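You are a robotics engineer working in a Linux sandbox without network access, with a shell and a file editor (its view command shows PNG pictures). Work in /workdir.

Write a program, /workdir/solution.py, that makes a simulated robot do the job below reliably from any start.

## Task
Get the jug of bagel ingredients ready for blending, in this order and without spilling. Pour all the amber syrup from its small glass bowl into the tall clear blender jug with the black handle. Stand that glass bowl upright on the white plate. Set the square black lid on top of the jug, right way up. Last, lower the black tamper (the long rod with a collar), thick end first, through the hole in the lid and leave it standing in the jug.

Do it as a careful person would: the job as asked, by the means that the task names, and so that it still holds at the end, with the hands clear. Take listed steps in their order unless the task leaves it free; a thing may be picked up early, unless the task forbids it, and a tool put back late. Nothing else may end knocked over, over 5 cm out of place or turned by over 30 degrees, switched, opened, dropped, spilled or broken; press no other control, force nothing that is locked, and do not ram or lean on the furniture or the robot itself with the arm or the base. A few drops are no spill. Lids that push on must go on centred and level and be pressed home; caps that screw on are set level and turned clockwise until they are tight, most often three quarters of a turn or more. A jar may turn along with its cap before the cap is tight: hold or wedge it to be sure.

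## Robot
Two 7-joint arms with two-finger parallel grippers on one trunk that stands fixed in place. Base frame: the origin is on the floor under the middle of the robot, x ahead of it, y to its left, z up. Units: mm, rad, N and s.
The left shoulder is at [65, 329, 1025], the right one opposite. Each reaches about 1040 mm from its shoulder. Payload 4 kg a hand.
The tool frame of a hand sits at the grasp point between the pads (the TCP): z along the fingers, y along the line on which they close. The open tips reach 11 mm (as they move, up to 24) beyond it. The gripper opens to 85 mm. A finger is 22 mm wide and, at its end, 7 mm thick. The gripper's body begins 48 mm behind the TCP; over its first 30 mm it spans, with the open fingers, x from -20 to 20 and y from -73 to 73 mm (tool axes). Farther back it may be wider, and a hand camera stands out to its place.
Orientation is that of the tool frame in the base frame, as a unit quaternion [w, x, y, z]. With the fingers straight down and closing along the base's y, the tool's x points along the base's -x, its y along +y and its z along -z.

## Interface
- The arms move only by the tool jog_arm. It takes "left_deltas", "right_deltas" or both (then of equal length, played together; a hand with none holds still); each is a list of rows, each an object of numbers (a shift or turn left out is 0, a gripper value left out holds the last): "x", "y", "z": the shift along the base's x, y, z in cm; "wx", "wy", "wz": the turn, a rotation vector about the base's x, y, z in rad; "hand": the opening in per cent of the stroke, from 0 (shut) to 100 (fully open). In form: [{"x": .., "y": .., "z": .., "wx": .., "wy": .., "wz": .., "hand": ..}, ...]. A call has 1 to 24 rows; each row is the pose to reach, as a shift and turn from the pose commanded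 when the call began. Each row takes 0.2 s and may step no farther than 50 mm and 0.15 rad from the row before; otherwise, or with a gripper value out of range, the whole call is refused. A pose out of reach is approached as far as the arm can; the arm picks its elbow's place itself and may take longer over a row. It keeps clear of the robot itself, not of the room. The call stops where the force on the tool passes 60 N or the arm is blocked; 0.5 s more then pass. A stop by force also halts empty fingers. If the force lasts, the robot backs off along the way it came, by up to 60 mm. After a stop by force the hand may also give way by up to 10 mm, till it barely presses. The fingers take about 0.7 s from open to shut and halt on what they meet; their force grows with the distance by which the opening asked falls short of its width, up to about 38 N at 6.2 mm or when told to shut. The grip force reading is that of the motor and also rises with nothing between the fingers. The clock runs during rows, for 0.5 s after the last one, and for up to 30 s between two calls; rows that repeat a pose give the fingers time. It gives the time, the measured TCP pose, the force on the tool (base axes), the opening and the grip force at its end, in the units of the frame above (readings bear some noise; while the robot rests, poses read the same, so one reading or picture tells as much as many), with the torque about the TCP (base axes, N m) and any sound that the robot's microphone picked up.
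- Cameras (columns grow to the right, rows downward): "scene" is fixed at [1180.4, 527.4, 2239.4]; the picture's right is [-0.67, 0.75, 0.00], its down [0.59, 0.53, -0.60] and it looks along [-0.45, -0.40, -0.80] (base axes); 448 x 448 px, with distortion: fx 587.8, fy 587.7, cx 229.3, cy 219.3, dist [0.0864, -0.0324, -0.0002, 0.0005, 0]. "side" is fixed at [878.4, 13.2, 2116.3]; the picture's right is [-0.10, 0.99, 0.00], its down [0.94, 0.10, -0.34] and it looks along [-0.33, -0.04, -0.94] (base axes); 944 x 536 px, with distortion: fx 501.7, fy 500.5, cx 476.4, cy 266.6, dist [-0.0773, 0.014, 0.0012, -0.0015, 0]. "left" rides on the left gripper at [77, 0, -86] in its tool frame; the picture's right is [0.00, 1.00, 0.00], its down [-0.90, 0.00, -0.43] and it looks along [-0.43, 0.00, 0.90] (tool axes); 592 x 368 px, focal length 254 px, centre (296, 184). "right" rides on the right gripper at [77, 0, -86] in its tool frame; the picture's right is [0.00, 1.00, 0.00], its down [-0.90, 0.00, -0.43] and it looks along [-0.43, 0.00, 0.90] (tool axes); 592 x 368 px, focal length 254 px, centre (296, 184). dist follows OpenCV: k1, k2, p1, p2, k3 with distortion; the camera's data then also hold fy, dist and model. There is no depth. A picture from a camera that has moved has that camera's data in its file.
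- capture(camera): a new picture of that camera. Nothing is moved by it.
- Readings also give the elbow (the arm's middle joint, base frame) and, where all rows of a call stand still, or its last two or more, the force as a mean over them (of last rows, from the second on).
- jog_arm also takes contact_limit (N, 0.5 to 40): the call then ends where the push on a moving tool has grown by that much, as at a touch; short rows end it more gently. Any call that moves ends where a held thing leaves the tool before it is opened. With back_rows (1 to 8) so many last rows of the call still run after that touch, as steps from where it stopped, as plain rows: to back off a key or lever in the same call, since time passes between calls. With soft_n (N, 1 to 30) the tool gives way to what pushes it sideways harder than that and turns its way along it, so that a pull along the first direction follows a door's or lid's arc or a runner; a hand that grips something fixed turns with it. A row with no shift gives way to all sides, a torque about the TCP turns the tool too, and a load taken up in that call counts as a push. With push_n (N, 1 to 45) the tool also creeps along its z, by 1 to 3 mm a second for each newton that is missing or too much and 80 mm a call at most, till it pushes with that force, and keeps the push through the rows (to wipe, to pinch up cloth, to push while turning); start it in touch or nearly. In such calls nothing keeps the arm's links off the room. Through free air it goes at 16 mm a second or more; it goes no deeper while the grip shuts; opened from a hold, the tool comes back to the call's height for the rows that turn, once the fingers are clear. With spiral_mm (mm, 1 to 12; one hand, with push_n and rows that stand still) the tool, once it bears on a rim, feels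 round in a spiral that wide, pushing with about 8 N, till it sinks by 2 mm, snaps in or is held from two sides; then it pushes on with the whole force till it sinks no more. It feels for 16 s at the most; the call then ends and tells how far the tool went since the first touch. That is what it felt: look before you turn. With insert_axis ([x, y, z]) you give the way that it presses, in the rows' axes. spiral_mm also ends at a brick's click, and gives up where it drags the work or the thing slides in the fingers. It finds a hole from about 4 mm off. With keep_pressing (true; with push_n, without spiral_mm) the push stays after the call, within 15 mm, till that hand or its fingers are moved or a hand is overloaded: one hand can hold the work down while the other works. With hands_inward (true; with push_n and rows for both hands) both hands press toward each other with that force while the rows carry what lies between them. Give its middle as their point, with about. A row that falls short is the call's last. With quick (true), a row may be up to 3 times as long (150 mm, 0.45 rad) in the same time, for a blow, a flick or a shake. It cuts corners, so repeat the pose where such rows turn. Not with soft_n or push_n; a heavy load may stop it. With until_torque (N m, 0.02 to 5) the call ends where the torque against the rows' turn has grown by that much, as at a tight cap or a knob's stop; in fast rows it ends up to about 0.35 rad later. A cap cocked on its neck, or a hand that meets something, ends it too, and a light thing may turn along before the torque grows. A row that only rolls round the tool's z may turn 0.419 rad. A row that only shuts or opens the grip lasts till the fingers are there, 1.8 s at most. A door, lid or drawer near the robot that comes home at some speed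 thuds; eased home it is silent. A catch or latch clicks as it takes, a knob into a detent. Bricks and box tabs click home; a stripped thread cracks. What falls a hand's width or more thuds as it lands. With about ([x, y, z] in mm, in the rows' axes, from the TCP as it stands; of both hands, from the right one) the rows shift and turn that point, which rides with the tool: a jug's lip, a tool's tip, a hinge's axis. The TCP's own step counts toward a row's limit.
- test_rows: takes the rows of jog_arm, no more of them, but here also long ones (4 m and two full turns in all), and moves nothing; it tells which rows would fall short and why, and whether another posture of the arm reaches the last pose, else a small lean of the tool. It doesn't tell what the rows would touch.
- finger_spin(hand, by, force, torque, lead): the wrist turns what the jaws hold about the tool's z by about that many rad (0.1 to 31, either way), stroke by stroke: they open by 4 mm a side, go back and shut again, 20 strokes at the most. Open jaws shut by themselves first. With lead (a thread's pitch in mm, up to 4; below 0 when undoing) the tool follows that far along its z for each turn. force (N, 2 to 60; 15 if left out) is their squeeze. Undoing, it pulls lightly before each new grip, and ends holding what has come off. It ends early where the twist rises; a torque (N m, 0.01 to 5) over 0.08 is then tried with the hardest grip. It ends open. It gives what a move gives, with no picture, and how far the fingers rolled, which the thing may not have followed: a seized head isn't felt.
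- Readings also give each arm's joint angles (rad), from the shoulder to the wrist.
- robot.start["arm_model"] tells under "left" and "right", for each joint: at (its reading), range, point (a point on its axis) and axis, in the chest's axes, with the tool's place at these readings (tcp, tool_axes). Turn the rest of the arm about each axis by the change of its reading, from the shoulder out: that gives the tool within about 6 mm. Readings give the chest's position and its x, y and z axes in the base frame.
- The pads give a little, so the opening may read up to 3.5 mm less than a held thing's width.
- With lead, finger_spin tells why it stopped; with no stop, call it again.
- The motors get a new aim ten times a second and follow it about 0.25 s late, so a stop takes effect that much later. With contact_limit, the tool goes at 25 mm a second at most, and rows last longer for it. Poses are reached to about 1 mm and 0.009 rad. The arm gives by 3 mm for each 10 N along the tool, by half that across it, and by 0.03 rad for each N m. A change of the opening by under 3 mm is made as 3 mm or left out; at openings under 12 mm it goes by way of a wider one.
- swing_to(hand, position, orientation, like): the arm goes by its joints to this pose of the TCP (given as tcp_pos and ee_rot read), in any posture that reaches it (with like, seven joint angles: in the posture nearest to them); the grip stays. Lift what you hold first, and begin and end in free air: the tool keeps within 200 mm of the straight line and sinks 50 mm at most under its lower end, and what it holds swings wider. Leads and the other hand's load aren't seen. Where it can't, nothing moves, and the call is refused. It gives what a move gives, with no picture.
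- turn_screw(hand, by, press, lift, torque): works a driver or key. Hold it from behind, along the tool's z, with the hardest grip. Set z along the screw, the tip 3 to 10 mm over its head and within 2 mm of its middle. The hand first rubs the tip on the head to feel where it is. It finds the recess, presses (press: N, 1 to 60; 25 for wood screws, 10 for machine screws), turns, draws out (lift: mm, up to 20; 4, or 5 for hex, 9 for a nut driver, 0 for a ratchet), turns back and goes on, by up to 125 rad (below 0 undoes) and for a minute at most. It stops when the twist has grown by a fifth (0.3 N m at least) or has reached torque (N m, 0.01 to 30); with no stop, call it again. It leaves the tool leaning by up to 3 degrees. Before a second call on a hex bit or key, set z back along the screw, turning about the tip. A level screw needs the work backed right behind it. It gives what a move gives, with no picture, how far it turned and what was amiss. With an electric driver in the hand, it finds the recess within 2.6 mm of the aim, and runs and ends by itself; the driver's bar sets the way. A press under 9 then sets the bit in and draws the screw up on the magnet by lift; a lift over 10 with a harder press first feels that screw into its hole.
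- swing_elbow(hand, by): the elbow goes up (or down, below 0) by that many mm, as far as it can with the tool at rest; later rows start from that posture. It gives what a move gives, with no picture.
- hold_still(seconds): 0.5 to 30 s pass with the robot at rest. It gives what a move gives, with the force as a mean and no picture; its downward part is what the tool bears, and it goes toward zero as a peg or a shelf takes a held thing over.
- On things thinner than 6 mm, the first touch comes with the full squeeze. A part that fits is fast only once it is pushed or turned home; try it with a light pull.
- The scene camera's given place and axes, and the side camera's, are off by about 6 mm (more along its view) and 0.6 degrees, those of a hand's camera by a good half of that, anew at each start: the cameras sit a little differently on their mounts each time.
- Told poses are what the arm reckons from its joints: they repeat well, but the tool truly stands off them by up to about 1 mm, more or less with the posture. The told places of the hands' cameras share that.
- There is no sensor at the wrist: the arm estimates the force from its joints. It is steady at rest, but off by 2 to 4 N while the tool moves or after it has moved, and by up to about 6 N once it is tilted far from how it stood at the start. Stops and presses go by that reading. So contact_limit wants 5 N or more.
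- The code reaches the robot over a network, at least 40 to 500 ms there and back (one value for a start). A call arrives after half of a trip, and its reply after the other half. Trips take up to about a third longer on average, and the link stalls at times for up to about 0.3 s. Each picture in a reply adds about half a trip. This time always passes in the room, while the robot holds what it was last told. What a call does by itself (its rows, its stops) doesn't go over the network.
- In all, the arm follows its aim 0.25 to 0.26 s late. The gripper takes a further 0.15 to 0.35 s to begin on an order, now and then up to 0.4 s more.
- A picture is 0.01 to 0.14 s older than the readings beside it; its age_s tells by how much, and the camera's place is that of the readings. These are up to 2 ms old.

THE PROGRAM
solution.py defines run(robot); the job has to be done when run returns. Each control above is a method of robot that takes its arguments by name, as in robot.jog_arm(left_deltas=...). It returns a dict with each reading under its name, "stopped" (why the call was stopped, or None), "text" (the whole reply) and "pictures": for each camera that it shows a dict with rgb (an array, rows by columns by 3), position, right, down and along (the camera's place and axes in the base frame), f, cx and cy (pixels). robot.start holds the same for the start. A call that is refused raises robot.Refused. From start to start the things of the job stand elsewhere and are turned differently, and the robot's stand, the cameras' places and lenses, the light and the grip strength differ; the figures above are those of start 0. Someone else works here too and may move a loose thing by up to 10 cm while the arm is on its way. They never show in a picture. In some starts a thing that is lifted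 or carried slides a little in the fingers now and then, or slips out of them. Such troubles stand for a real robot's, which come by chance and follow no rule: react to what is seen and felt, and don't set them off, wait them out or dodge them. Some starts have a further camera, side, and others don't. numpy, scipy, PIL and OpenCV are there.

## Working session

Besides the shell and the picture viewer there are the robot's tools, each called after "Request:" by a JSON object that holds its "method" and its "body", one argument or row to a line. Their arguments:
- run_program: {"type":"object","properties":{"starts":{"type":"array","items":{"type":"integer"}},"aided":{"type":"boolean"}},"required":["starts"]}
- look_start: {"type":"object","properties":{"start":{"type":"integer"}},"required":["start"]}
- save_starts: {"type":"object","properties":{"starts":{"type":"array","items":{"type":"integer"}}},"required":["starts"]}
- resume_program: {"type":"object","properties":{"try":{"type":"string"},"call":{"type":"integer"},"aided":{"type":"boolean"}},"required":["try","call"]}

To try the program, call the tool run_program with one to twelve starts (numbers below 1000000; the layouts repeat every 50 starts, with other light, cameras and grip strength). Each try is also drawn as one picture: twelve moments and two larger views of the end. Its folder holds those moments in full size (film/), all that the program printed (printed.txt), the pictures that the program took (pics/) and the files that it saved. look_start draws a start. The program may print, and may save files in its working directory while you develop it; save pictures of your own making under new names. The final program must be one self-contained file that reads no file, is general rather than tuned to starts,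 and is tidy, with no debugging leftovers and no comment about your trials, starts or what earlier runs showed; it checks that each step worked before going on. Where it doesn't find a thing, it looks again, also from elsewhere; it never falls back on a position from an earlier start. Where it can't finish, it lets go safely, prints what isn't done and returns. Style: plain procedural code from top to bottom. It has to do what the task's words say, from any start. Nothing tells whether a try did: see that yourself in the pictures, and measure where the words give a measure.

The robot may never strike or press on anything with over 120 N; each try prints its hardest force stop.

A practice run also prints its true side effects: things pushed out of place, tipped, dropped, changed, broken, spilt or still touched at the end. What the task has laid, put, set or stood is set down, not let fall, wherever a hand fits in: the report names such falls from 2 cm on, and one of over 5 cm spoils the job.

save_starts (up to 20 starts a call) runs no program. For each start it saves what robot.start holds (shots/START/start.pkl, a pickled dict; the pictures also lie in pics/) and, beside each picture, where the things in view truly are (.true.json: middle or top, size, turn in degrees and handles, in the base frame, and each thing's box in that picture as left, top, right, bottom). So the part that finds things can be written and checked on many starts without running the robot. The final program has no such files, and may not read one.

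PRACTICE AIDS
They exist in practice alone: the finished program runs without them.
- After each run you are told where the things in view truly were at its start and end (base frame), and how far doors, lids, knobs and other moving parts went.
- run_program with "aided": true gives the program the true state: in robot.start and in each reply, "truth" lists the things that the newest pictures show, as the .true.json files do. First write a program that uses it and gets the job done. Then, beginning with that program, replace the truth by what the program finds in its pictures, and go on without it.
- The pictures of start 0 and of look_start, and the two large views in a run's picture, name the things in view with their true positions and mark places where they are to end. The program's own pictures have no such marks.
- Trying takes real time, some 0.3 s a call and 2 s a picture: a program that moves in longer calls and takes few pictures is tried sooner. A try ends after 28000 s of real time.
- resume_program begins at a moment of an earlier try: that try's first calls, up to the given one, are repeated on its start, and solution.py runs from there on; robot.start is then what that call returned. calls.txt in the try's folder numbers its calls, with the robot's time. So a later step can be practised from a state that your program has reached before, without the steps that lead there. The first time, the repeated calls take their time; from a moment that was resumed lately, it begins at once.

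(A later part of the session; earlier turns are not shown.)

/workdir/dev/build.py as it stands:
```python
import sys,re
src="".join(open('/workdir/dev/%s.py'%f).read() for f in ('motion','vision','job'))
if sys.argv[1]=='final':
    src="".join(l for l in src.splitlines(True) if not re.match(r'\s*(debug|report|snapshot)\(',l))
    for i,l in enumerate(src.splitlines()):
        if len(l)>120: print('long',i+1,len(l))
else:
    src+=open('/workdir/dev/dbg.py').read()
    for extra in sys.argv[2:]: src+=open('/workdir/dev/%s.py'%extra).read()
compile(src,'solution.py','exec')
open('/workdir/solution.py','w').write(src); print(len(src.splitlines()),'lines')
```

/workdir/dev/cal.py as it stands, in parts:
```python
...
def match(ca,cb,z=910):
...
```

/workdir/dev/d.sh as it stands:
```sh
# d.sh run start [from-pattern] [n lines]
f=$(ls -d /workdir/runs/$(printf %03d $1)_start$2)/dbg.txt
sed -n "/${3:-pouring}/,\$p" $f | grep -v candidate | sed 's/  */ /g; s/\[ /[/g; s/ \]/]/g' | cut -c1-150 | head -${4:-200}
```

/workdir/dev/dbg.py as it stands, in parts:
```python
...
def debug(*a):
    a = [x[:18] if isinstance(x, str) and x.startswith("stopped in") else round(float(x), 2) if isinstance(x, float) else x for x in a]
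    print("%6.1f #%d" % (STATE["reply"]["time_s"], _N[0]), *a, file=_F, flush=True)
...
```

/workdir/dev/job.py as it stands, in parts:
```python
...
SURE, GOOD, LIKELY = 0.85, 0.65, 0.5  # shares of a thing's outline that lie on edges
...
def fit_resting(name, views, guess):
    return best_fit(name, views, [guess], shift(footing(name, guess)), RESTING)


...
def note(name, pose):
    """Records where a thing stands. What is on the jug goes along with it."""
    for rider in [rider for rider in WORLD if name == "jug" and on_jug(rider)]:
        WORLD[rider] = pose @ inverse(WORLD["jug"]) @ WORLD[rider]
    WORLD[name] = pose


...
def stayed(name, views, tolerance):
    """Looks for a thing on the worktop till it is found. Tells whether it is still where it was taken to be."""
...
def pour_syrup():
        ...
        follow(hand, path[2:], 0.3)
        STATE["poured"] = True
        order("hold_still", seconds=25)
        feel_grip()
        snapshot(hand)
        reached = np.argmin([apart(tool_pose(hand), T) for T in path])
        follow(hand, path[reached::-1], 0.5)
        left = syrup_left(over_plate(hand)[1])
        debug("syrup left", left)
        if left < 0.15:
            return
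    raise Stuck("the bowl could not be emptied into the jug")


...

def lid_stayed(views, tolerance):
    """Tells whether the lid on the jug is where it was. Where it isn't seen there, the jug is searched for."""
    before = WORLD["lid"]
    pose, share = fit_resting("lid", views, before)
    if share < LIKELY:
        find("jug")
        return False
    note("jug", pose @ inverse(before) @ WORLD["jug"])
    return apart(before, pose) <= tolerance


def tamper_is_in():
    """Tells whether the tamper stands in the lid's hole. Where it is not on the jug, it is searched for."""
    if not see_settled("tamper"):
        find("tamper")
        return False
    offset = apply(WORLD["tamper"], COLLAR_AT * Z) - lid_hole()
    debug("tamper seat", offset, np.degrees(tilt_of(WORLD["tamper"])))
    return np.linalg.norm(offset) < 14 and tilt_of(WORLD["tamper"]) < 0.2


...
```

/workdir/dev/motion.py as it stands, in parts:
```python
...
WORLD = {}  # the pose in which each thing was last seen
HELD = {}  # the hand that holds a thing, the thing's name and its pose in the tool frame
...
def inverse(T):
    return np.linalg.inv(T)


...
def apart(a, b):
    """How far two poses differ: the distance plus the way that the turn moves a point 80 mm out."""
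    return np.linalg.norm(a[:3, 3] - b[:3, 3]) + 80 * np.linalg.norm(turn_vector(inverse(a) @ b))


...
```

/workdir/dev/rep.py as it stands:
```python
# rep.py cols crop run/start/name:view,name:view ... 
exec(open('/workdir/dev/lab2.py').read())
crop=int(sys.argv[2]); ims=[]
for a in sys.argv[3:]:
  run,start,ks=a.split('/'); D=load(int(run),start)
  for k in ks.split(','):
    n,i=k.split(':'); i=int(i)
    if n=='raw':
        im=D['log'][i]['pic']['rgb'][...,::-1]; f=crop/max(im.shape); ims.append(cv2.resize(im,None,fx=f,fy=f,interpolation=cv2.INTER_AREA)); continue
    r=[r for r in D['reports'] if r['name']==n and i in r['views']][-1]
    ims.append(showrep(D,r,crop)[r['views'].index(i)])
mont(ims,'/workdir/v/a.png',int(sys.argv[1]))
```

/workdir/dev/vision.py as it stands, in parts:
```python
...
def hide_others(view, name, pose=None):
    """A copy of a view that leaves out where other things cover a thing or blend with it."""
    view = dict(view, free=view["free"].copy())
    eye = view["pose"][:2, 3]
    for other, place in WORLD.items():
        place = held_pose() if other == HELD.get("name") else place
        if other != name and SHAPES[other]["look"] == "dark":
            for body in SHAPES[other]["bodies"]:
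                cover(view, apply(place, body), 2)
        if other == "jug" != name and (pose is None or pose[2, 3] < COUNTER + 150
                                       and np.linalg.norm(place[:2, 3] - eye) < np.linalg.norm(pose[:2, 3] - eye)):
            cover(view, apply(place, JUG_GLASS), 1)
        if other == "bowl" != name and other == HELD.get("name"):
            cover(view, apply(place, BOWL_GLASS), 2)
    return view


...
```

```bash
cd /workdir; for s in 2 3 4 6; do echo == $s; bash dev/d.sh 17 $s "lowering the" 200 | grep -E "lid|off|seat|lowered|TRUE|SLIP"; done; python dev/rep.py 3 420 17/0/lid:34,raw:34,lid:36 17/0/bowl:12,raw:12,raw:35
```

```text
== 2
 187.6 #75 == lowering the tamper through the lid
 216.3 #90 lid [565. -46. 1215.] 0.93 [34] e[0.5 -1.1 0.7] t1/1 y0.5
 222.4 #93 lid [566. -46. 1215.] 0.93 [35, 36] e[0.5 -1. 0.7] t1/1 y0.0
 222.4 #93 off [2.35 -0. 40.19] [0.06 -0.49 0.15]
 225.0 #96 lid [565. -46. 1215.] 0.93 [37, 38] e[0.5 -1. 0.7] t1/1 y0.2
 225.0 #96 off [-0.42 0.58 13.2] [0.12 0.07 -0.23]
 240.6 #101 lowered 3.8 [-3.3, -0.5, 1.7]
 243.8 #103 lowered 3.4 [-3.0, -1.6, 1.6]
 248.3 #107 tamper seat [0.17 -0.85 -0.2] 0.83
== 3
 182.4 #73 == lowering the tamper through the lid
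 211.8 #88 lid [591. -41. 1213.] 0.69 [34] e[0.1 -0.2 0.5] t3/3 y0.6
 217.8 #91 lid [591. -41. 1213.] 0.71 [35, 36] e[0.1 -0.4 0.5] t3/3 y0.6
 217.8 #91 off [-3.8 5.38 39.97] [1.05 0.88 -0.05]
 220.9 #94 lid [591. -41. 1213.] 0.69 [37, 38] e[0.1 -0.3 0.5] t3/3 y0.8
 220.9 #94 off [1.53 -1.13 11.15] [-0.41 -0.21 -0.26]
 235.8 #98 lowered 1.06 [-0.5, -2.8, 1.8]
 240.3 #102 tamper seat [-0.98 -1.6 -0.55] 2.6
== 4
 157.9 #73 == lowering the tamper through the lid
 183.0 #88 lid [572. 34. 1213.] 0.98 [34] e[1.1 -1.4 1.] t2/2 y1.5
 188.9 #91 lid [572. 33. 1213.] 0.98 [35, 36] e[1. -1.6 1.] t2/2 y1.4
 188.9 #91 off [-5.61 1.15 41.33] [0.25 1.04 0.39]
 191.1 #94 lid [572. 34. 1213.] 0.98 [37, 38] e[1.2 -1.4 1.] t2/2 y1.5
 191.1 #94 off [0.31 0.5 11.97] [0.07 0.05 -0.02]
 203.9 #98 lowered 1.27 [-2.9, -0.3, 1.0]
 208.8 #102 tamper seat [-1.2 -0.05 3.84] 1.68
== 6
 175.6 #77 == lowering the tamper through the lid
 201.8 #92 lid [572. 75. 1213.] 0.88 [34] e[0. -0.4 0.9] t2/3 y1.6
 209.7 #96 lid [572. 75. 1213.] 0.88 [35, 36] e[0.1 -0.4 0.9] t2/3 y1.5
 209.7 #96 off [19.57 1.36 45.27] [0.51 -3.77 -0.18]
 212.6 #99 lid [572. 75. 1213.] 0.88 [37, 38] e[0.1 -0.3 0.9] t2/3 y1.5
 212.6 #99 off [-3.17 -4.26 11.15] [-0.92 0.69 0.21]
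 214.8 #102 lid [572. 75. 1213.] 0.88 [39, 40] e[0.1 -0.2 0.9] t2/3 y1.5
 214.8 #102 off [0.99 -0.97 12.44] [-0.16 -0.39 -0.04]
 229.8 #107 lowered 2.84 [-1.9, -1.8, -2.1]
 232.7 #109 lowered 1.74 [-2.1, -0.1, -1.2]
 237.0 #113 tamper seat [-1.17 1.44 -0.68] 2.44
```

View /workdir/v/a.png

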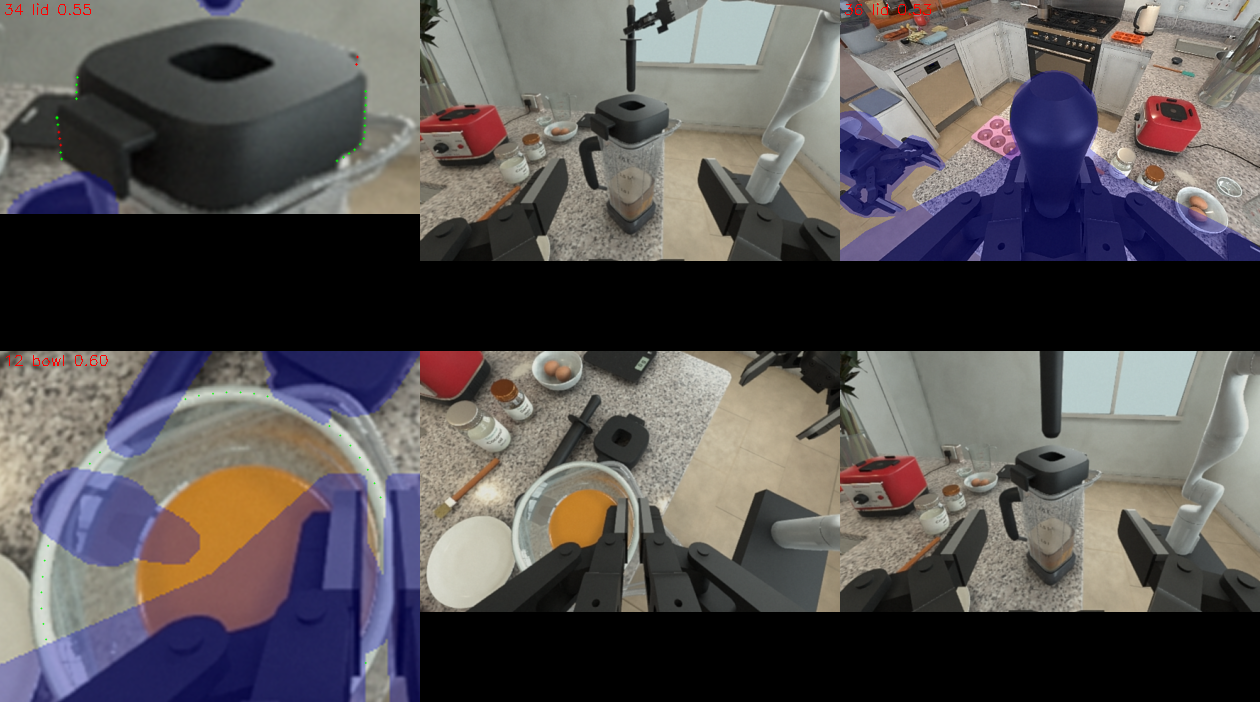

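```bash
cd /workdir; python - <<'E'
import re
p='dev/job.py'; s=open(p).read()
old=s[s.index('def lid_stayed'):s.index('def tamper_is_in')]
new='''def lid_stayed(views, tolerance):
    """Tells whether the lid on the jug is where it was. Where too little of it shows, the jug tells."""
    before = WORLD["lid"]
    pose, share = fit_resting("lid", views, before)
    if share < LIKELY:
        return stayed("jug", views, tolerance)
    note("jug", pose @ inverse(before) @ WORLD["jug"])
    return apart(before, pose) <= tolerance


'''
s=s.replace(old,new); open(p,'w').write(s)
p='dev/vision.py'; s=open(p).read()
s=s.replace('''    view = dict(view, free=view["free"].copy())
    eye = view["pose"][:2, 3]
''','''    if name == "bowl" == HELD.get("name"):
        return view
    view = dict(view, free=view["free"].copy())
    eye = view["pose"][:2, 3]
''')
open(p,'w').write(s)
E
python dev/build.py dev
```

```text
1391 lines
```

Request:
{"method": "run_program", "body": {
  "starts": [9,10,11,12,13,14,15,16,17,18,19,20],
  "aided": true
}}

```text
start 9: the program ran to its end; ended at 252 s after 109 calls; force stops 0; side effects: none; picture: runs/018_start9/film.png
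truly, at the start (base frame, mm): glass syrup bowl middle [553.0, 258.0, 935.0], turned 25.0 degrees; blender jug middle [560.0, -48.0, 1055.0], turned -170.0 degrees; side plate middle [830.0, 170.0, 920.0], turned -90.0 degrees; blender lid middle [585.0, -313.0, 942.0], turned 102.0 degrees; blender tamper middle [805.0, -207.0, 944.0], turned -142.0 degrees
truly, at the end (base frame, mm): glass syrup bowl middle [830.0, 168.0, 941.0], turned 44.0 degrees; blender jug middle [560.0, -48.0, 1055.0], turned -169.0 degrees; side plate middle [830.0, 170.0, 920.0], turned -90.0 degrees; blender lid middle [544.0, -72.0, 1212.0], turned 10.0 degrees; blender tamper middle [547.0, -71.0, 1201.0], turned -39.0 degrees
truly, parts that move: baking unit top drawer slides from 0 (shut) to 380 (open) mm: 0 at the start, 0 to 0 on the way, 0 at the end; kitchen scale tare button slides from 0 (shut) to 2 (open) mm: -0 at the start, -0 to -0 on the way, -0 at the end; bowl cupboard drawer slides from 0 (shut) to 380 (open) mm: 0 at the start, 0 to 0 on the way, 0 at the end
Done.

start 10: the program ran to its end; ended at 249 s after 108 calls; force stops 0; side effects: none; picture: runs/018_start10/film.png
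truly, at the start (base frame, mm): glass syrup bowl middle [481.0, 336.0, 935.0], turned -168.0 degrees; blender jug middle [562.0, -2.0, 1055.0], turned -92.0 degrees; side plate middle [780.0, 220.0, 920.0], turned -90.0 degrees; blender lid middle [512.0, -288.0, 942.0], turned -50.0 degrees; blender tamper middle [755.0, -157.0, 944.0], turned -142.0 degrees
truly, at the end (base frame, mm): glass syrup bowl middle [780.0, 218.0, 941.0], turned -165.0 degrees; blender jug middle [562.0, -3.0, 1055.0], turned -91.0 degrees; side plate middle [780.0, 220.0, 920.0], turned -90.0 degrees; blender lid middle [578.0, -24.0, 1211.0], turned -2.0 degrees; blender tamper middle [580.0, -23.0, 1201.0], turned -31.0 degrees
truly, parts that move: kitchen scale tare button slides from 0 (shut) to 2 (open) mm: -0 at the start, -0 to -0 on the way, -0 at the end; baking unit top drawer slides from 0 (shut) to 380 (open) mm: 0 at the start, 0 to 0 on the way, 0 at the end
Done.

start 11: the program ran to its end; ended at 238 s after 113 calls; force stops 0; side effects: none; picture: runs/018_start11/film.png
truly, at the start (base frame, mm): glass syrup bowl middle [561.0, 60.0, 935.0], turned -158.0 degrees; blender jug middle [576.0, -118.0, 1055.0], turned -6.0 degrees; side plate middle [780.0, 120.0, 920.0], turned -90.0 degrees; blender lid middle [522.0, -354.0, 942.0], turned -55.0 degrees; blender tamper middle [755.0, -257.0, 944.0], turned -142.0 degrees
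truly, at the end (base frame, mm): glass syrup bowl middle [779.0, 118.0, 941.0], turned -144.0 degrees; blender jug middle [576.0, -118.0, 1055.0], turned -6.0 degrees; side plate middle [780.0, 120.0, 920.0], turned -90.0 degrees; blender lid middle [594.0, -104.0, 1212.0], turned -7.0 degrees; blender tamper middle [595.0, -101.0, 1201.0], turned -26.0 degrees
truly, parts that move: kitchen scale tare button slides from 0 (shut) to 2 (open) mm: -0 at the start, -0 to -0 on the way, -0 at the end
Done.

start 12: the program ran to its end; ended at 250 s after 109 calls; force stops 0; side effects: none; picture: runs/018_start12/film.png
truly, at the start (base frame, mm): glass syrup bowl middle [496.0, 303.0, 935.0], turned -84.0 degrees; blender jug middle [518.0, -88.0, 1055.0], turned -9.0 degrees; side plate middle [730.0, 170.0, 920.0], turned -90.0 degrees; blender lid middle [454.0, -359.0, 942.0], turned 114.0 degrees; blender tamper middle [705.0, -207.0, 944.0], turned -142.0 degrees
truly, at the end (base frame, mm): glass syrup bowl middle [732.0, 169.0, 941.0], turned -82.0 degrees; blender jug middle [519.0, -88.0, 1055.0], turned -9.0 degrees; side plate middle [730.0, 170.0, 920.0], turned -90.0 degrees; blender lid middle [538.0, -76.0, 1212.0], turned -9.0 degrees; blender tamper middle [538.0, -72.0, 1201.0], turned -1.0 degrees
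truly, parts that move: kitchen scale tare button slides from 0 (shut) to 2 (open) mm: -0 at the start, -0 to -0 on the way, -0 at the end
Done.

start 13: the program ran to its end; ended at 229 s after 112 calls; force stops 0; side effects: none; picture: runs/018_start13/film.png
truly, at the start (base frame, mm): glass syrup bowl middle [643.0, 307.0, 935.0], turned -93.0 degrees; blender jug middle [590.0, -48.0, 1055.0], turned 135.0 degrees; side plate middle [830.0, 170.0, 920.0], turned -90.0 degrees; blender lid middle [635.0, -314.0, 942.0], turned 138.0 degrees; blender tamper middle [805.0, -207.0, 944.0], turned -142.0 degrees
truly, at the end (base frame, mm): glass syrup bowl middle [831.0, 168.0, 941.0], turned -90.0 degrees; blender jug middle [590.0, -48.0, 1055.0], turned 135.0 degrees; side plate middle [830.0, 170.0, 920.0], turned -90.0 degrees; blender lid middle [563.0, -45.0, 1211.0], turned -136.0 degrees; blender tamper middle [563.0, -48.0, 1201.0], turned -15.0 degrees
truly, parts that move: baking unit top drawer slides from 0 (shut) to 380 (open) mm: 0 at the start, 0 to 0 on the way, 0 at the end; kitchen scale tare button slides from 0 (shut) to 2 (open) mm: -0 at the start, -0 to -0 on the way, -0 at the end
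Done.

start 14: the program ran to its end; ended at 228 s after 109 calls; force stops 0; side effects: none; picture: runs/018_start14/film.png
truly, at the start (base frame, mm): glass syrup bowl middle [487.0, 415.0, 935.0], turned 174.0 degrees; blender jug middle [543.0, 37.0, 1055.0], turned -118.0 degrees; side plate middle [780.0, 220.0, 920.0], turned -90.0 degrees; blender lid middle [517.0, -325.0, 942.0], turned -130.0 degrees; blender tamper middle [755.0, -157.0, 944.0], turned -142.0 degrees
truly, at the end (base frame, mm): glass syrup bowl middle [781.0, 218.0, 941.0], turned 163.0 degrees; blender jug middle [543.0, 37.0, 1055.0], turned -118.0 degrees; side plate middle [780.0, 220.0, 920.0], turned -90.0 degrees; blender lid middle [549.0, 16.0, 1212.0], turned -119.0 degrees; blender tamper middle [550.0, 13.0, 1201.0], turned -13.0 degrees
truly, parts that move: kitchen scale tare button slides from 0 (shut) to 2 (open) mm: -0 at the start, -0 to -0 on the way, -0 at the end; baking unit top drawer slides from 0 (shut) to 380 (open) mm: 0 at the start, 0 to 0 on the way, 0 at the end
Done.

start 15: the program ran to its end; ended at 245 s after 111 calls; force stops 0; side effects: none; picture: runs/018_start15/film.png
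truly, at the start (base frame, mm): glass syrup bowl middle [579.0, 283.0, 935.0], turned -30.0 degrees; blender jug middle [519.0, -1.0, 1055.0], turned -65.0 degrees; side plate middle [780.0, 170.0, 920.0], turned -90.0 degrees; blender lid middle [582.0, -353.0, 942.0], turned -142.0 degrees; blender tamper middle [755.0, -207.0, 944.0], turned -142.0 degrees
truly, at the end (base frame, mm): glass syrup bowl middle [781.0, 169.0, 941.0], turned -44.0 degrees; blender jug middle [519.0, -2.0, 1055.0], turned -64.0 degrees; side plate middle [780.0, 170.0, 920.0], turned -90.0 degrees; blender lid middle [543.0, -7.0, 1213.0], turned -155.0 degrees; blender tamper middle [543.0, -9.0, 1202.0], turned 6.0 degrees
truly, parts that move: kitchen scale tare button slides from 0 (shut) to 2 (open) mm: -0 at the start, -0 to -0 on the way, -0 at the end
Done.

start 16: the program ran to its end; ended at 226 s after 109 calls; force stops 0; side effects: none; picture: runs/018_start16/film.png
truly, at the start (base frame, mm): glass syrup bowl middle [572.0, 400.0, 935.0], turned 145.0 degrees; blender jug middle [544.0, -38.0, 1055.0], turned -14.0 degrees; side plate middle [730.0, 220.0, 920.0], turned -90.0 degrees; blender lid middle [454.0, -288.0, 942.0], turned -123.0 degrees; blender tamper middle [705.0, -157.0, 944.0], turned -142.0 degrees; kitchen scale tare button middle [674.0, -575.0, 929.0], slid to -0.0 (shut 0.0, open 2.0)
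truly, at the end (base frame, mm): glass syrup bowl middle [732.0, 219.0, 941.0], turned 134.0 degrees; blender jug middle [544.0, -39.0, 1055.0], turned -13.0 degrees; side plate middle [730.0, 220.0, 920.0], turned -90.0 degrees; blender lid middle [563.0, -24.0, 1211.0], turned -104.0 degrees; blender tamper middle [565.0, -26.0, 1201.0], turned -14.0 degrees
truly, parts that move: kitchen scale tare button slides from 0 (shut) to 2 (open) mm: -0 at the start, -0 to -0 on the way, -0 at the end; baking unit top drawer slides from 0 (shut) to 380 (open) mm: 0 at the start, 0 to 0 on the way, 0 at the end
Done.

start 17: the program ran to its end; ended at 256 s after 110 calls; force stops 0; side effects: none; picture: runs/018_start17/film.png
truly, at the start (base frame, mm): glass syrup bowl middle [653.0, 185.0, 935.0], turned -156.0 degrees; blender jug middle [592.0, -47.0, 1055.0], turned -168.0 degrees; side plate middle [830.0, 170.0, 920.0], turned -90.0 degrees; blender lid middle [622.0, -345.0, 942.0], turned -79.0 degrees; blender tamper middle [805.0, -207.0, 944.0], turned -142.0 degrees
truly, at the end (base frame, mm): glass syrup bowl middle [830.0, 168.0, 941.0], turned -153.0 degrees; blender jug middle [592.0, -47.0, 1055.0], turned -167.0 degrees; side plate middle [830.0, 170.0, 920.0], turned -90.0 degrees; blender lid middle [577.0, -72.0, 1212.0], turned 12.0 degrees; blender tamper middle [579.0, -71.0, 1201.0], turned -18.0 degrees
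truly, parts that move: baking unit top drawer slides from 0 (shut) to 380 (open) mm: 0 at the start, 0 to 0 on the way, 0 at the end; kitchen scale tare button slides from 0 (shut) to 2 (open) mm: -0 at the start, -0 to -0 on the way, -0 at the end
Done.

start 18: the program ran to its end; ended at 241 s after 114 calls; force stops 0; side effects: none; picture: runs/018_start18/film.png
truly, at the start (base frame, mm): glass syrup bowl middle [532.0, 328.0, 935.0], turned -115.0 degrees; blender jug middle [590.0, 35.0, 1055.0], turned 120.0 degrees; side plate middle [830.0, 270.0, 920.0], turned -90.0 degrees; blender lid middle [626.0, -237.0, 942.0], turned -147.0 degrees; blender tamper middle [805.0, -107.0, 944.0], turned -142.0 degrees
truly, at the end (base frame, mm): glass syrup bowl middle [832.0, 269.0, 941.0], turned -106.0 degrees; blender jug middle [590.0, 35.0, 1055.0], turned 120.0 degrees; side plate middle [830.0, 270.0, 920.0], turned -90.0 degrees; blender lid middle [565.0, 45.0, 1212.0], turned -151.0 degrees; blender tamper middle [565.0, 41.0, 1201.0], turned 8.0 degrees
truly, parts that move: kitchen scale tare button slides from 0 (shut) to 2 (open) mm: -0 at the start, -0 to -0 on the way, -0 at the end; baking unit top drawer slides from 0 (shut) to 380 (open) mm: 0 at the start, 0 to 0 on the way, 0 at the end
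Done.

start 19: the program ran to its end; ended at 225 s after 105 calls; force stops 0; side effects: none; picture: runs/018_start19/film.png
truly, at the start (base frame, mm): glass syrup bowl middle [669.0, 197.0, 935.0], turned 102.0 degrees; blender jug middle [625.0, -73.0, 1055.0], turned -98.0 degrees; side plate middle [830.0, 170.0, 920.0], turned -90.0 degrees; blender lid middle [572.0, -318.0, 942.0], turned -40.0 degrees; blender tamper middle [805.0, -207.0, 944.0], turned -142.0 degrees
truly, at the end (base frame, mm): glass syrup bowl middle [832.0, 169.0, 941.0], turned 105.0 degrees; blender jug middle [625.0, -73.0, 1055.0], turned -98.0 degrees; side plate middle [830.0, 170.0, 920.0], turned -90.0 degrees; blender lid middle [638.0, -96.0, 1212.0], turned -9.0 degrees; blender tamper middle [641.0, -94.0, 1201.0], turned -22.0 degrees
truly, parts that move: baking unit top drawer slides from 0 (shut) to 380 (open) mm: 0 at the start, 0 to 0 on the way, 0 at the end; kitchen scale tare button slides from 0 (shut) to 2 (open) mm: -0 at the start, -0 to -0 on the way, -0 at the end
Done.

start 20: the program ran to its end; ended at 277 s after 113 calls; force stops 0; side effects: none; picture: runs/018_start20/film.png
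truly, at the start (base frame, mm): glass syrup bowl middle [704.0, 389.0, 935.0], turned -150.0 degrees; blender jug middle [576.0, -58.0, 1055.0], turned -53.0 degrees; side plate middle [830.0, 170.0, 920.0], turned -90.0 degrees; blender lid middle [609.0, -371.0, 942.0], turned -136.0 degrees; blender tamper middle [805.0, -207.0, 944.0], turned -142.0 degrees
truly, at the end (base frame, mm): glass syrup bowl middle [834.0, 171.0, 941.0], turned -142.0 degrees; blender jug middle [576.0, -59.0, 1055.0], turned -53.0 degrees; side plate middle [830.0, 170.0, 920.0], turned -90.0 degrees; blender lid middle [601.0, -59.0, 1212.0], turned -144.0 degrees; blender tamper middle [600.0, -63.0, 1201.0], turned 0.0 degrees
truly, parts that move: baking unit top drawer slides from 0 (shut) to 380 (open) mm: 0 at the start, 0 to 0 on the way, 0 at the end; kitchen scale tare button slides from 0 (shut) to 2 (open) mm: -0 at the start, -0 to -0 on the way, -0 at the end
Done.
```

```bash
cd /workdir; cat > dev/an.py <<'E'
# an.py run [run ...]: anomalies in dbg.txt
import sys,glob,re
import numpy as np
for run in sys.argv[1:]:
  for d in sorted(glob.glob('/workdir/runs/%03d_start*'%int(run)),key=lambda s:int(s.split('start')[-1])):
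    out=[];low={};err={};gap=[]
    for l in open(d+'/dbg.txt'):
        l=re.sub(r' +',' ',l.strip()).replace('[ ','[').replace(' ]',']')
        w=l.split(' ',2)
        if len(w)<3: continue
        t,n,r=w
        m=re.match(r'(\w+) \[.*?\] (\d\.\d\d) \[.*?\]( e\[(.*?)\] t(\S+)/(\S+))?',r)
        if m:
            k=m[1]; low[k]=min(low.get(k,1),float(m[2]))
            if m[4] and float(m[2])>=.5:
                e=np.linalg.norm(np.array(m[4].split(),float)); err[k]=max(err.get(k,0),e)
            if float(m[2])<.55: out.append(l)
        elif r.startswith(('TRUE','SLIP')):
            if r.startswith('TRUE'):
                a,b=[np.array(x.split(','),float) for x in re.findall(r'\[(.*?)\]',r)[:2]]
                if np.linalg.norm(a-b)<8: continue
            out.append(l)
        elif r.startswith('>>') and 'force on the tool changed' not in r: out.append(l)
        elif r.startswith('short') and 'stopped in' not in r: out.append(l)
        elif r.startswith('off'):
            a,b=[np.array(x.split(),float) for x in re.findall(r'\[(.*?)\]',r)[:2]]
            if np.linalg.norm(a[:2])>10 or np.linalg.norm(b)>3: out.append(l)
        elif r.startswith('syrup left') and float(r.split()[-1])>0.02: out.append(l)
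        elif r.startswith('gripped'): gap.append(r.split()[2]+'/'+r.split()[3][:2])
    print(d.split('/')[-1],' '.join('%s %.2f/%.1f'%(k[:2],low[k],err.get(k,0)) for k in low),' '.join(gap))
    for l in out[:14]: print('     ',l[:170])
E
python dev/an.py 17 18
```

```text
017_start0 ju 0.82/0.9 li 0.53/2.0 ta 0.80/1.6 bo 0.60/2.6 pl 0.75/2.3 7.6/38 26.5/35 28.4/37
      217.2 #93 lid [574. -30. 1215.] 0.53 [35, 36] e[-0.8 0.4 0.8] t1/1 y1.6
      219.8 #96 lid [574. -30. 1215.] 0.53 [37, 38] e[-0.8 0.4 0.8] t1/1 y1.7
      221.9 #99 lid [574. -30. 1215.] 0.53 [39, 40] e[-0.9 0.4 0.8] t1/1 y1.7
017_start2 ju 0.00/3.2 li 0.93/1.4 ta 0.85/2.4 bo 0.80/1.2 pl 0.82/1.9 7.5/24 28.3/21 28.3/24
      65.7 #25 jug [559. -75. 1055.] 0.16 [11] e[-22. -52.7 -0.5] t0/0 y19.3
      65.7 #25 jug [629. -44. 1054.] 0.00 [11] e[47.5 -21.6 -0.5] t0/0 y41.0
      65.7 #25 jug [401. -154. 1054.] 0.00 [11] e[-180.1 -131.7 -0.5] t0/0 y89.0
      75.6 #29 jug [559. -75. 1055.] 0.16 [13] e[-22.1 -52.5 -0.5] t0/0 y19.3
      75.6 #29 jug [627. -45. 1054.] 0.00 [13] e[46.4 -23.3 -0.5] t0/0 y41.0
      75.6 #29 jug [400. -155. 1054.] 0.00 [13] e[-181.2 -133.4 -0.5] t0/0 y89.0
      79.4 #31 jug [559. -74. 1055.] 0.17 [14] e[-21.9 -52.2 -0.5] t0/0 y19.2
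      79.4 #31 jug [627. -45. 1054.] 0.00 [14] e[46.5 -23.1 -0.5] t0/0 y41.0
      79.4 #31 jug [547. -64. 1055.] 0.21 [14] e[-33.6 -41.8 -0.5] t0/0 y-8.1
017_start3 ju 0.78/1.5 li 0.69/1.2 ta 0.71/2.4 bo 0.67/2.0 pl 0.82/1.5 7.5/33 26.9/30 28.9/34
      179.9 #70 TRUE MOVE lid [589.0, -42.0, 1220.0] [591.0, -41.0, 1212.0] 172.0 3
017_start4 ju 0.68/2.0 li 0.87/2.1 ta 0.76/3.8 bo 0.60/1.7 pl 0.82/2.7 8.0/41 25.8/40 28.5/40
017_start6 ju 0.68/1.3 li 0.88/3.1 ta 0.72/12.1 bo 0.51/5.1 pl 0.65/2.4 8.0/23 28.5/21 28.5/22
      133.3 #50 bowl [783. 319. 942.] 0.51 [19] e[0.5 -0.3 1.] t0/0
      160.4 #65 off [3.81 0.04 30.99] [-0.61 -5.54 -0.09]
      175.6 #75 >> jog_arm ['right hand out of reach, approached as far as the arm can: row 6 (row 6: joint 4, 6 at its end (1 is at the shoulder); short by 15.0 mm and 0.0 rad
      175.6 #75 short right None [0.33 0.72 30.09]
      209.7 #96 off [19.57 1.36 45.27] [0.51 -3.77 -0.18]
018_start9 ju 0.71/2.4 li 0.84/1.8 ta 0.70/3.4 bo 0.84/1.4 pl 0.80/2.5 7.2/27 27.7/23 28.9/26
018_start10 ju 0.87/2.1 li 0.86/1.9 ta 0.81/3.9 bo 0.70/2.8 pl 0.88/1.9 7.0/39 26.5/35 28.5/38
      160.6 #63 off [1.86 1.27 35.67] [0.3 -3.68 0.4]
      174.3 #71 >> jog_arm ['right hand out of reach, approached as far as the arm can: row 6 (row 6: joint 6 at its end (1 is at the shoulder); short by 15.0 mm and 0.0 rad)']
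      174.3 #71 short right None [-0.08 0.41 29.25]
      210.3 #91 off [-16. -0.5 45.8] [0.17 4.11 -0.14]
018_start11 ju 0.22/5.1 li 0.55/5.0 ta 0.72/5.1 bo 0.83/3.6 pl 0.85/4.7 6.8/43 26.0/41 28.8/43
      31.5 #14 jug [503. -356. 1055.] 0.22 [3, 7] e[-73.2 -238. -0.5] t0/0 y9.0
      31.5 #14 jug [599. -155. 1055.] 0.44 [3, 7] e[22.7 -37.4 -0.5] t0/0 y-31.8
      31.5 #14 jug [526. -374. 1054.] 0.34 [3, 7] e[-50.3 -256.3 -0.5] t0/0 y-67.1
018_start12 ju 0.76/1.8 li 0.62/3.4 ta 0.82/4.3 bo 0.90/2.6 pl 0.75/2.0 7.2/26 28.0/21 28.8/26
018_start13 ju 0.79/2.3 li 0.55/1.6 ta 0.80/2.7 bo 0.66/3.6 pl 0.85/2.3 7.1/42 26.0/42 28.4/42
018_start14 ju 0.81/1.4 li 0.00/2.4 ta 0.75/13.7 bo 0.80/2.6 pl 0.81/0.9 7.7/27 27.3/27 28.8/27
      134.3 #52 TRUE MOVE lid [517.0, -325.0, 942.0] [559.0, -365.0, 942.0] -132.0 0
      134.3 #53 lid [517. -326. 942.] 0.00 [21] e[-42.2 39.2 0.] t0/0 y2.2
      197.4 #95 off [27.96 1.45 41.21] [0.56 -5.79 -0.1]
018_start15 ju 0.80/1.5 li 0.83/1.7 ta 0.79/2.8 bo 0.81/1.7 pl 0.68/1.3 7.6/21 29.3/19 28.9/21
018_start16 ju 0.79/1.3 li 0.53/2.0 ta 0.76/2.6 bo 0.68/4.9 pl 0.65/2.5 7.2/31 27.6/27 28.8/31
      145.6 #62 off [1.1 0.56 37.4] [0.62 -3.42 0.6]
      194.5 #95 lid [564. -25. 1213.] 0.53 [37, 38] e[0.7 -0.6 0.6] t3/3 y0.9
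018_start17 ju 0.70/4.3 li 0.09/1.9 ta 0.85/2.6 bo 0.71/2.6 pl 0.88/3.1 7.6/25 28.4/20 28.4/24
      148.9 #52 TRUE MOVE lid [622.0, -345.0, 942.0] [583.0, -407.0, 942.0] -78.0 0
      148.9 #53 TRUE MOVE lid [583.0, -407.0, 942.0] [568.0, -428.0, 942.0] -76.0 0
      148.9 #53 lid [620. -335. 942.] 0.09 [21] e[52.4 92.8 -0.] t0/0 y-14.8
018_start18 ju 0.83/2.1 li 0.09/3.3 ta 0.69/4.9 bo 0.83/2.4 pl 0.85/2.6 7.6/39 26.4/37 28.8/40
      136.8 #52 TRUE MOVE lid [626.0, -237.0, 942.0] [653.0, -182.0, 942.0] -149.0 0
      136.8 #53 lid [629. -243. 942.] 0.09 [21] e[-23.8 -61.4 0.] t0/0 y4.3
      159.4 #68 off [5.71 2.44 31.42] [0.22 -5.51 2.15]
      173.2 #77 TRUE MOVE lid [565.0, 43.0, 1220.0] [565.0, 45.0, 1212.0] -151.0 3
018_start19 ju 0.79/1.3 li 0.68/1.6 ta 0.76/3.5 bo 0.71/1.6 pl 0.68/2.3 7.2/38 26.4/33 28.5/38
018_start20 ju 0.85/1.0 li 0.90/1.6 ta 0.82/7.9 bo 0.77/2.3 pl 0.79/1.2 7.7/25 28.4/20 28.4/25
      238.6 #97 off [17.04 -1.91 41.3] [-0.3 -3.51 -0.18]
```

```bash
cd /workdir; bash dev/d.sh 17 2 finding 36 | grep -E "jug|travel"; echo; bash dev/d.sh 18 11 finding 60 | grep -E "jug|lid"; echo;  bash dev/d.sh 18 14 "lowering the" 40 | grep -E "tamper|off"; echo;  bash dev/d.sh 17 6 "lowering the" 40 | grep -E "tamper|off"
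```

```text
 0.0 #0 travel left 1 1.6 1 2 [440. 345. 1160.]
 3.8 #2 travel left 0 2.0 1 1 [430. 345. 1130.]
 7.8 #4 travel left 0 0.9 3 3 [420. 310. 1280.]
 14.1 #7 travel right 0 1.5 1 2 [440. -345. 1160.]
 20.0 #9 travel right 0 2.1 1 1 [430. -345. 1130.]
 23.9 #11 travel right 0 1.1 3 3 [420. -310. 1280.]
 33.5 #14 jug [581. -23. 1055.] 0.81 [3, 7] e[-0.3 -1.1 -0.5] t0/0 y-0.7
 33.5 #14 found jug [566.12 -43.42 910.] 0.81
 33.5 #14 travel right 4 3.2 7 8 [449.33 -272.9 1228.12]
 52.3 #15 travel left 3 1.8 9 10 [519.17 327.25 1041.97]
 65.7 #25 jug [580. -25. 1055.] 0.60 [11] e[-1.5 -2.8 -0.5] t0/0 y-0.4
 65.7 #25 jug [579. -24. 1054.] 0.61 [11] e[-1.6 -2.3 -0.5] t0/0 y-0.1
 65.7 #25 jug [559. -75. 1055.] 0.16 [11] e[-22. -52.7 -0.5] t0/0 y19.3
 65.7 #25 jug [629. -44. 1054.] 0.00 [11] e[47.5 -21.6 -0.5] t0/0 y41.0
 65.7 #25 jug [401. -154. 1054.] 0.00 [11] e[-180.1 -131.7 -0.5] t0/0 y89.0
 65.7 #25 travel left 2 9.2 10 11 [524.38 -59.31 1283.9]
 75.6 #29 jug [580. -25. 1055.] 0.60 [13] e[-1.5 -2.5 -0.5] t0/0 y-0.3

 31.5 #14 jug [581. -117. 1055.] 0.63 [3, 7] e[4.9 1.4 -0.5] t0/0 y-0.6
 31.5 #14 jug [503. -356. 1055.] 0.22 [3, 7] e[-73.2 -238. -0.5] t0/0 y9.0
 31.5 #14 jug [599. -155. 1055.] 0.44 [3, 7] e[22.7 -37.4 -0.5] t0/0 y-31.8
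 31.5 #14 jug [526. -374. 1054.] 0.34 [3, 7] e[-50.3 -256.3 -0.5] t0/0 y-67.1
 31.5 #14 found jug [600.46 -101.06 910.] 0.63
 31.5 #14 lid [524. -354. 942.] 0.79 [3, 7] e[2.2 -0.3 0.] t0/0 y-0.2
 31.5 #14 found lid [524.24 -354.26 910.] 0.79
 57.6 #25 jug [577. -118. 1055.] 0.93 [11] e[1.1 -0.1 -0.5] t0/0 y0.7
 65.5 #29 jug [577. -118. 1055.] 0.93 [13] e[1.2 -0.1 -0.5] t0/0 y0.7
 68.3 #31 jug [577. -118. 1055.] 0.93 [14] e[1.3 -0.2 -0.5] t0/0 y0.7
 133.2 #50 == setting the lid on the jug
 141.0 #53 lid [521. -354. 942.] 0.96 [20] e[-0.6 -0.2 0.] t0/0 y0.1
 142.8 #55 lid [522. -354. 942.] 0.98 [21] e[-0.5 -0. -0.] t0/0 y0.2
 148.7 #58 gripped lid 26.0 41.0
 150.7 #60 lid [522. -355. 1001.] 0.99 [22] e[-1.3 -0.7 -0.4] t1/0 y0.6
 150.7 #61 jug [580. -118. 1055.] 0.95 [23] e[3.8 0.3 -0.5] t0/0 y0.1
 158.3 #65 lid [601. -102. 1257.] 0.74 [24, 25] e[0.7 -1.6 -1.1] t1/1 y1.2

 165.5 #77 == lowering the tamper through the lid
 172.5 #80 tamper [755. -156. 944.] 0.96 [32] e[0.2 1.3 0.] t83/83
 174.2 #82 tamper [755. -157. 944.] 0.98 [33] e[-0.3 0.4 0.] t83/83
 180.4 #85 gripped tamper 28.8 27.7
 182.3 #87 tamper [755. -157. 1002.] 1.00 [34] e[-4. 1.5 7.7] t80/77
 191.3 #91 tamper [637. -399. 1307.] 0.75 [35] e[-12.1 6.4 -0.6] t2/4
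 197.4 #95 tamper [562. 18. 1431.] 0.92 [37, 38] e[-0.5 0.2 0.] t6/5
 197.4 #95 off [27.96 1.45 41.21] [0.56 -5.79 -0.1]
 200.0 #98 tamper [549. 15. 1402.] 0.91 [39, 40] e[-0.9 2.1 -0.3] t1/1
 200.0 #98 off [-0.12 1.88 11.15] [0.58 0.14 0.01]
 217.5 #106 tamper [550. 13. 1200.] 0.93 [41, 42] e[-0.3 0.5 -1.] t2/3
 217.5 #106 tamper seat [0.13 0.13 0.43] 1.92

 175.6 #77 == lowering the tamper through the lid
 181.9 #80 tamper [756. -56. 944.] 0.83 [30] e[1.1 1.2 0.] t83/83
 183.9 #82 tamper [755. -56. 944.] 0.87 [31] e[0.1 0.9 0.] t83/83
 190.2 #85 gripped tamper 28.5 22.8
 192.2 #87 tamper [756. -57. 1003.] 0.95 [32] e[0. -1.2 -0.9] t82/83
 201.8 #91 tamper [637. -400. 1307.] 0.72 [33] e[-10.7 5.6 -0.4] t1/5
 209.7 #96 tamper [580. 81. 1437.] 0.88 [35, 36] e[0. -0.1 1.4] t4/3
 209.7 #96 off [19.57 1.36 45.27] [0.51 -3.77 -0.18]
 212.6 #99 tamper [572. 72. 1404.] 0.88 [37, 38] e[0.4 -1.5 0.6] t1/1
 212.6 #99 off [-3.17 -4.26 11.15] [-0.92 0.69 0.21]
 214.8 #102 tamper [573. 74. 1405.] 0.86 [39, 40] e[0.6 -1.5 0.9] t0/0
 214.8 #102 off [0.99 -0.97 12.44] [-0.16 -0.39 -0.04]
 237.0 #113 tamper [570. 75. 1201.] 0.95 [41, 42] e[0.7 0.2 -0.2] t2/3
 237.0 #113 tamper seat [-1.17 1.44 -0.68] 2.44
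```

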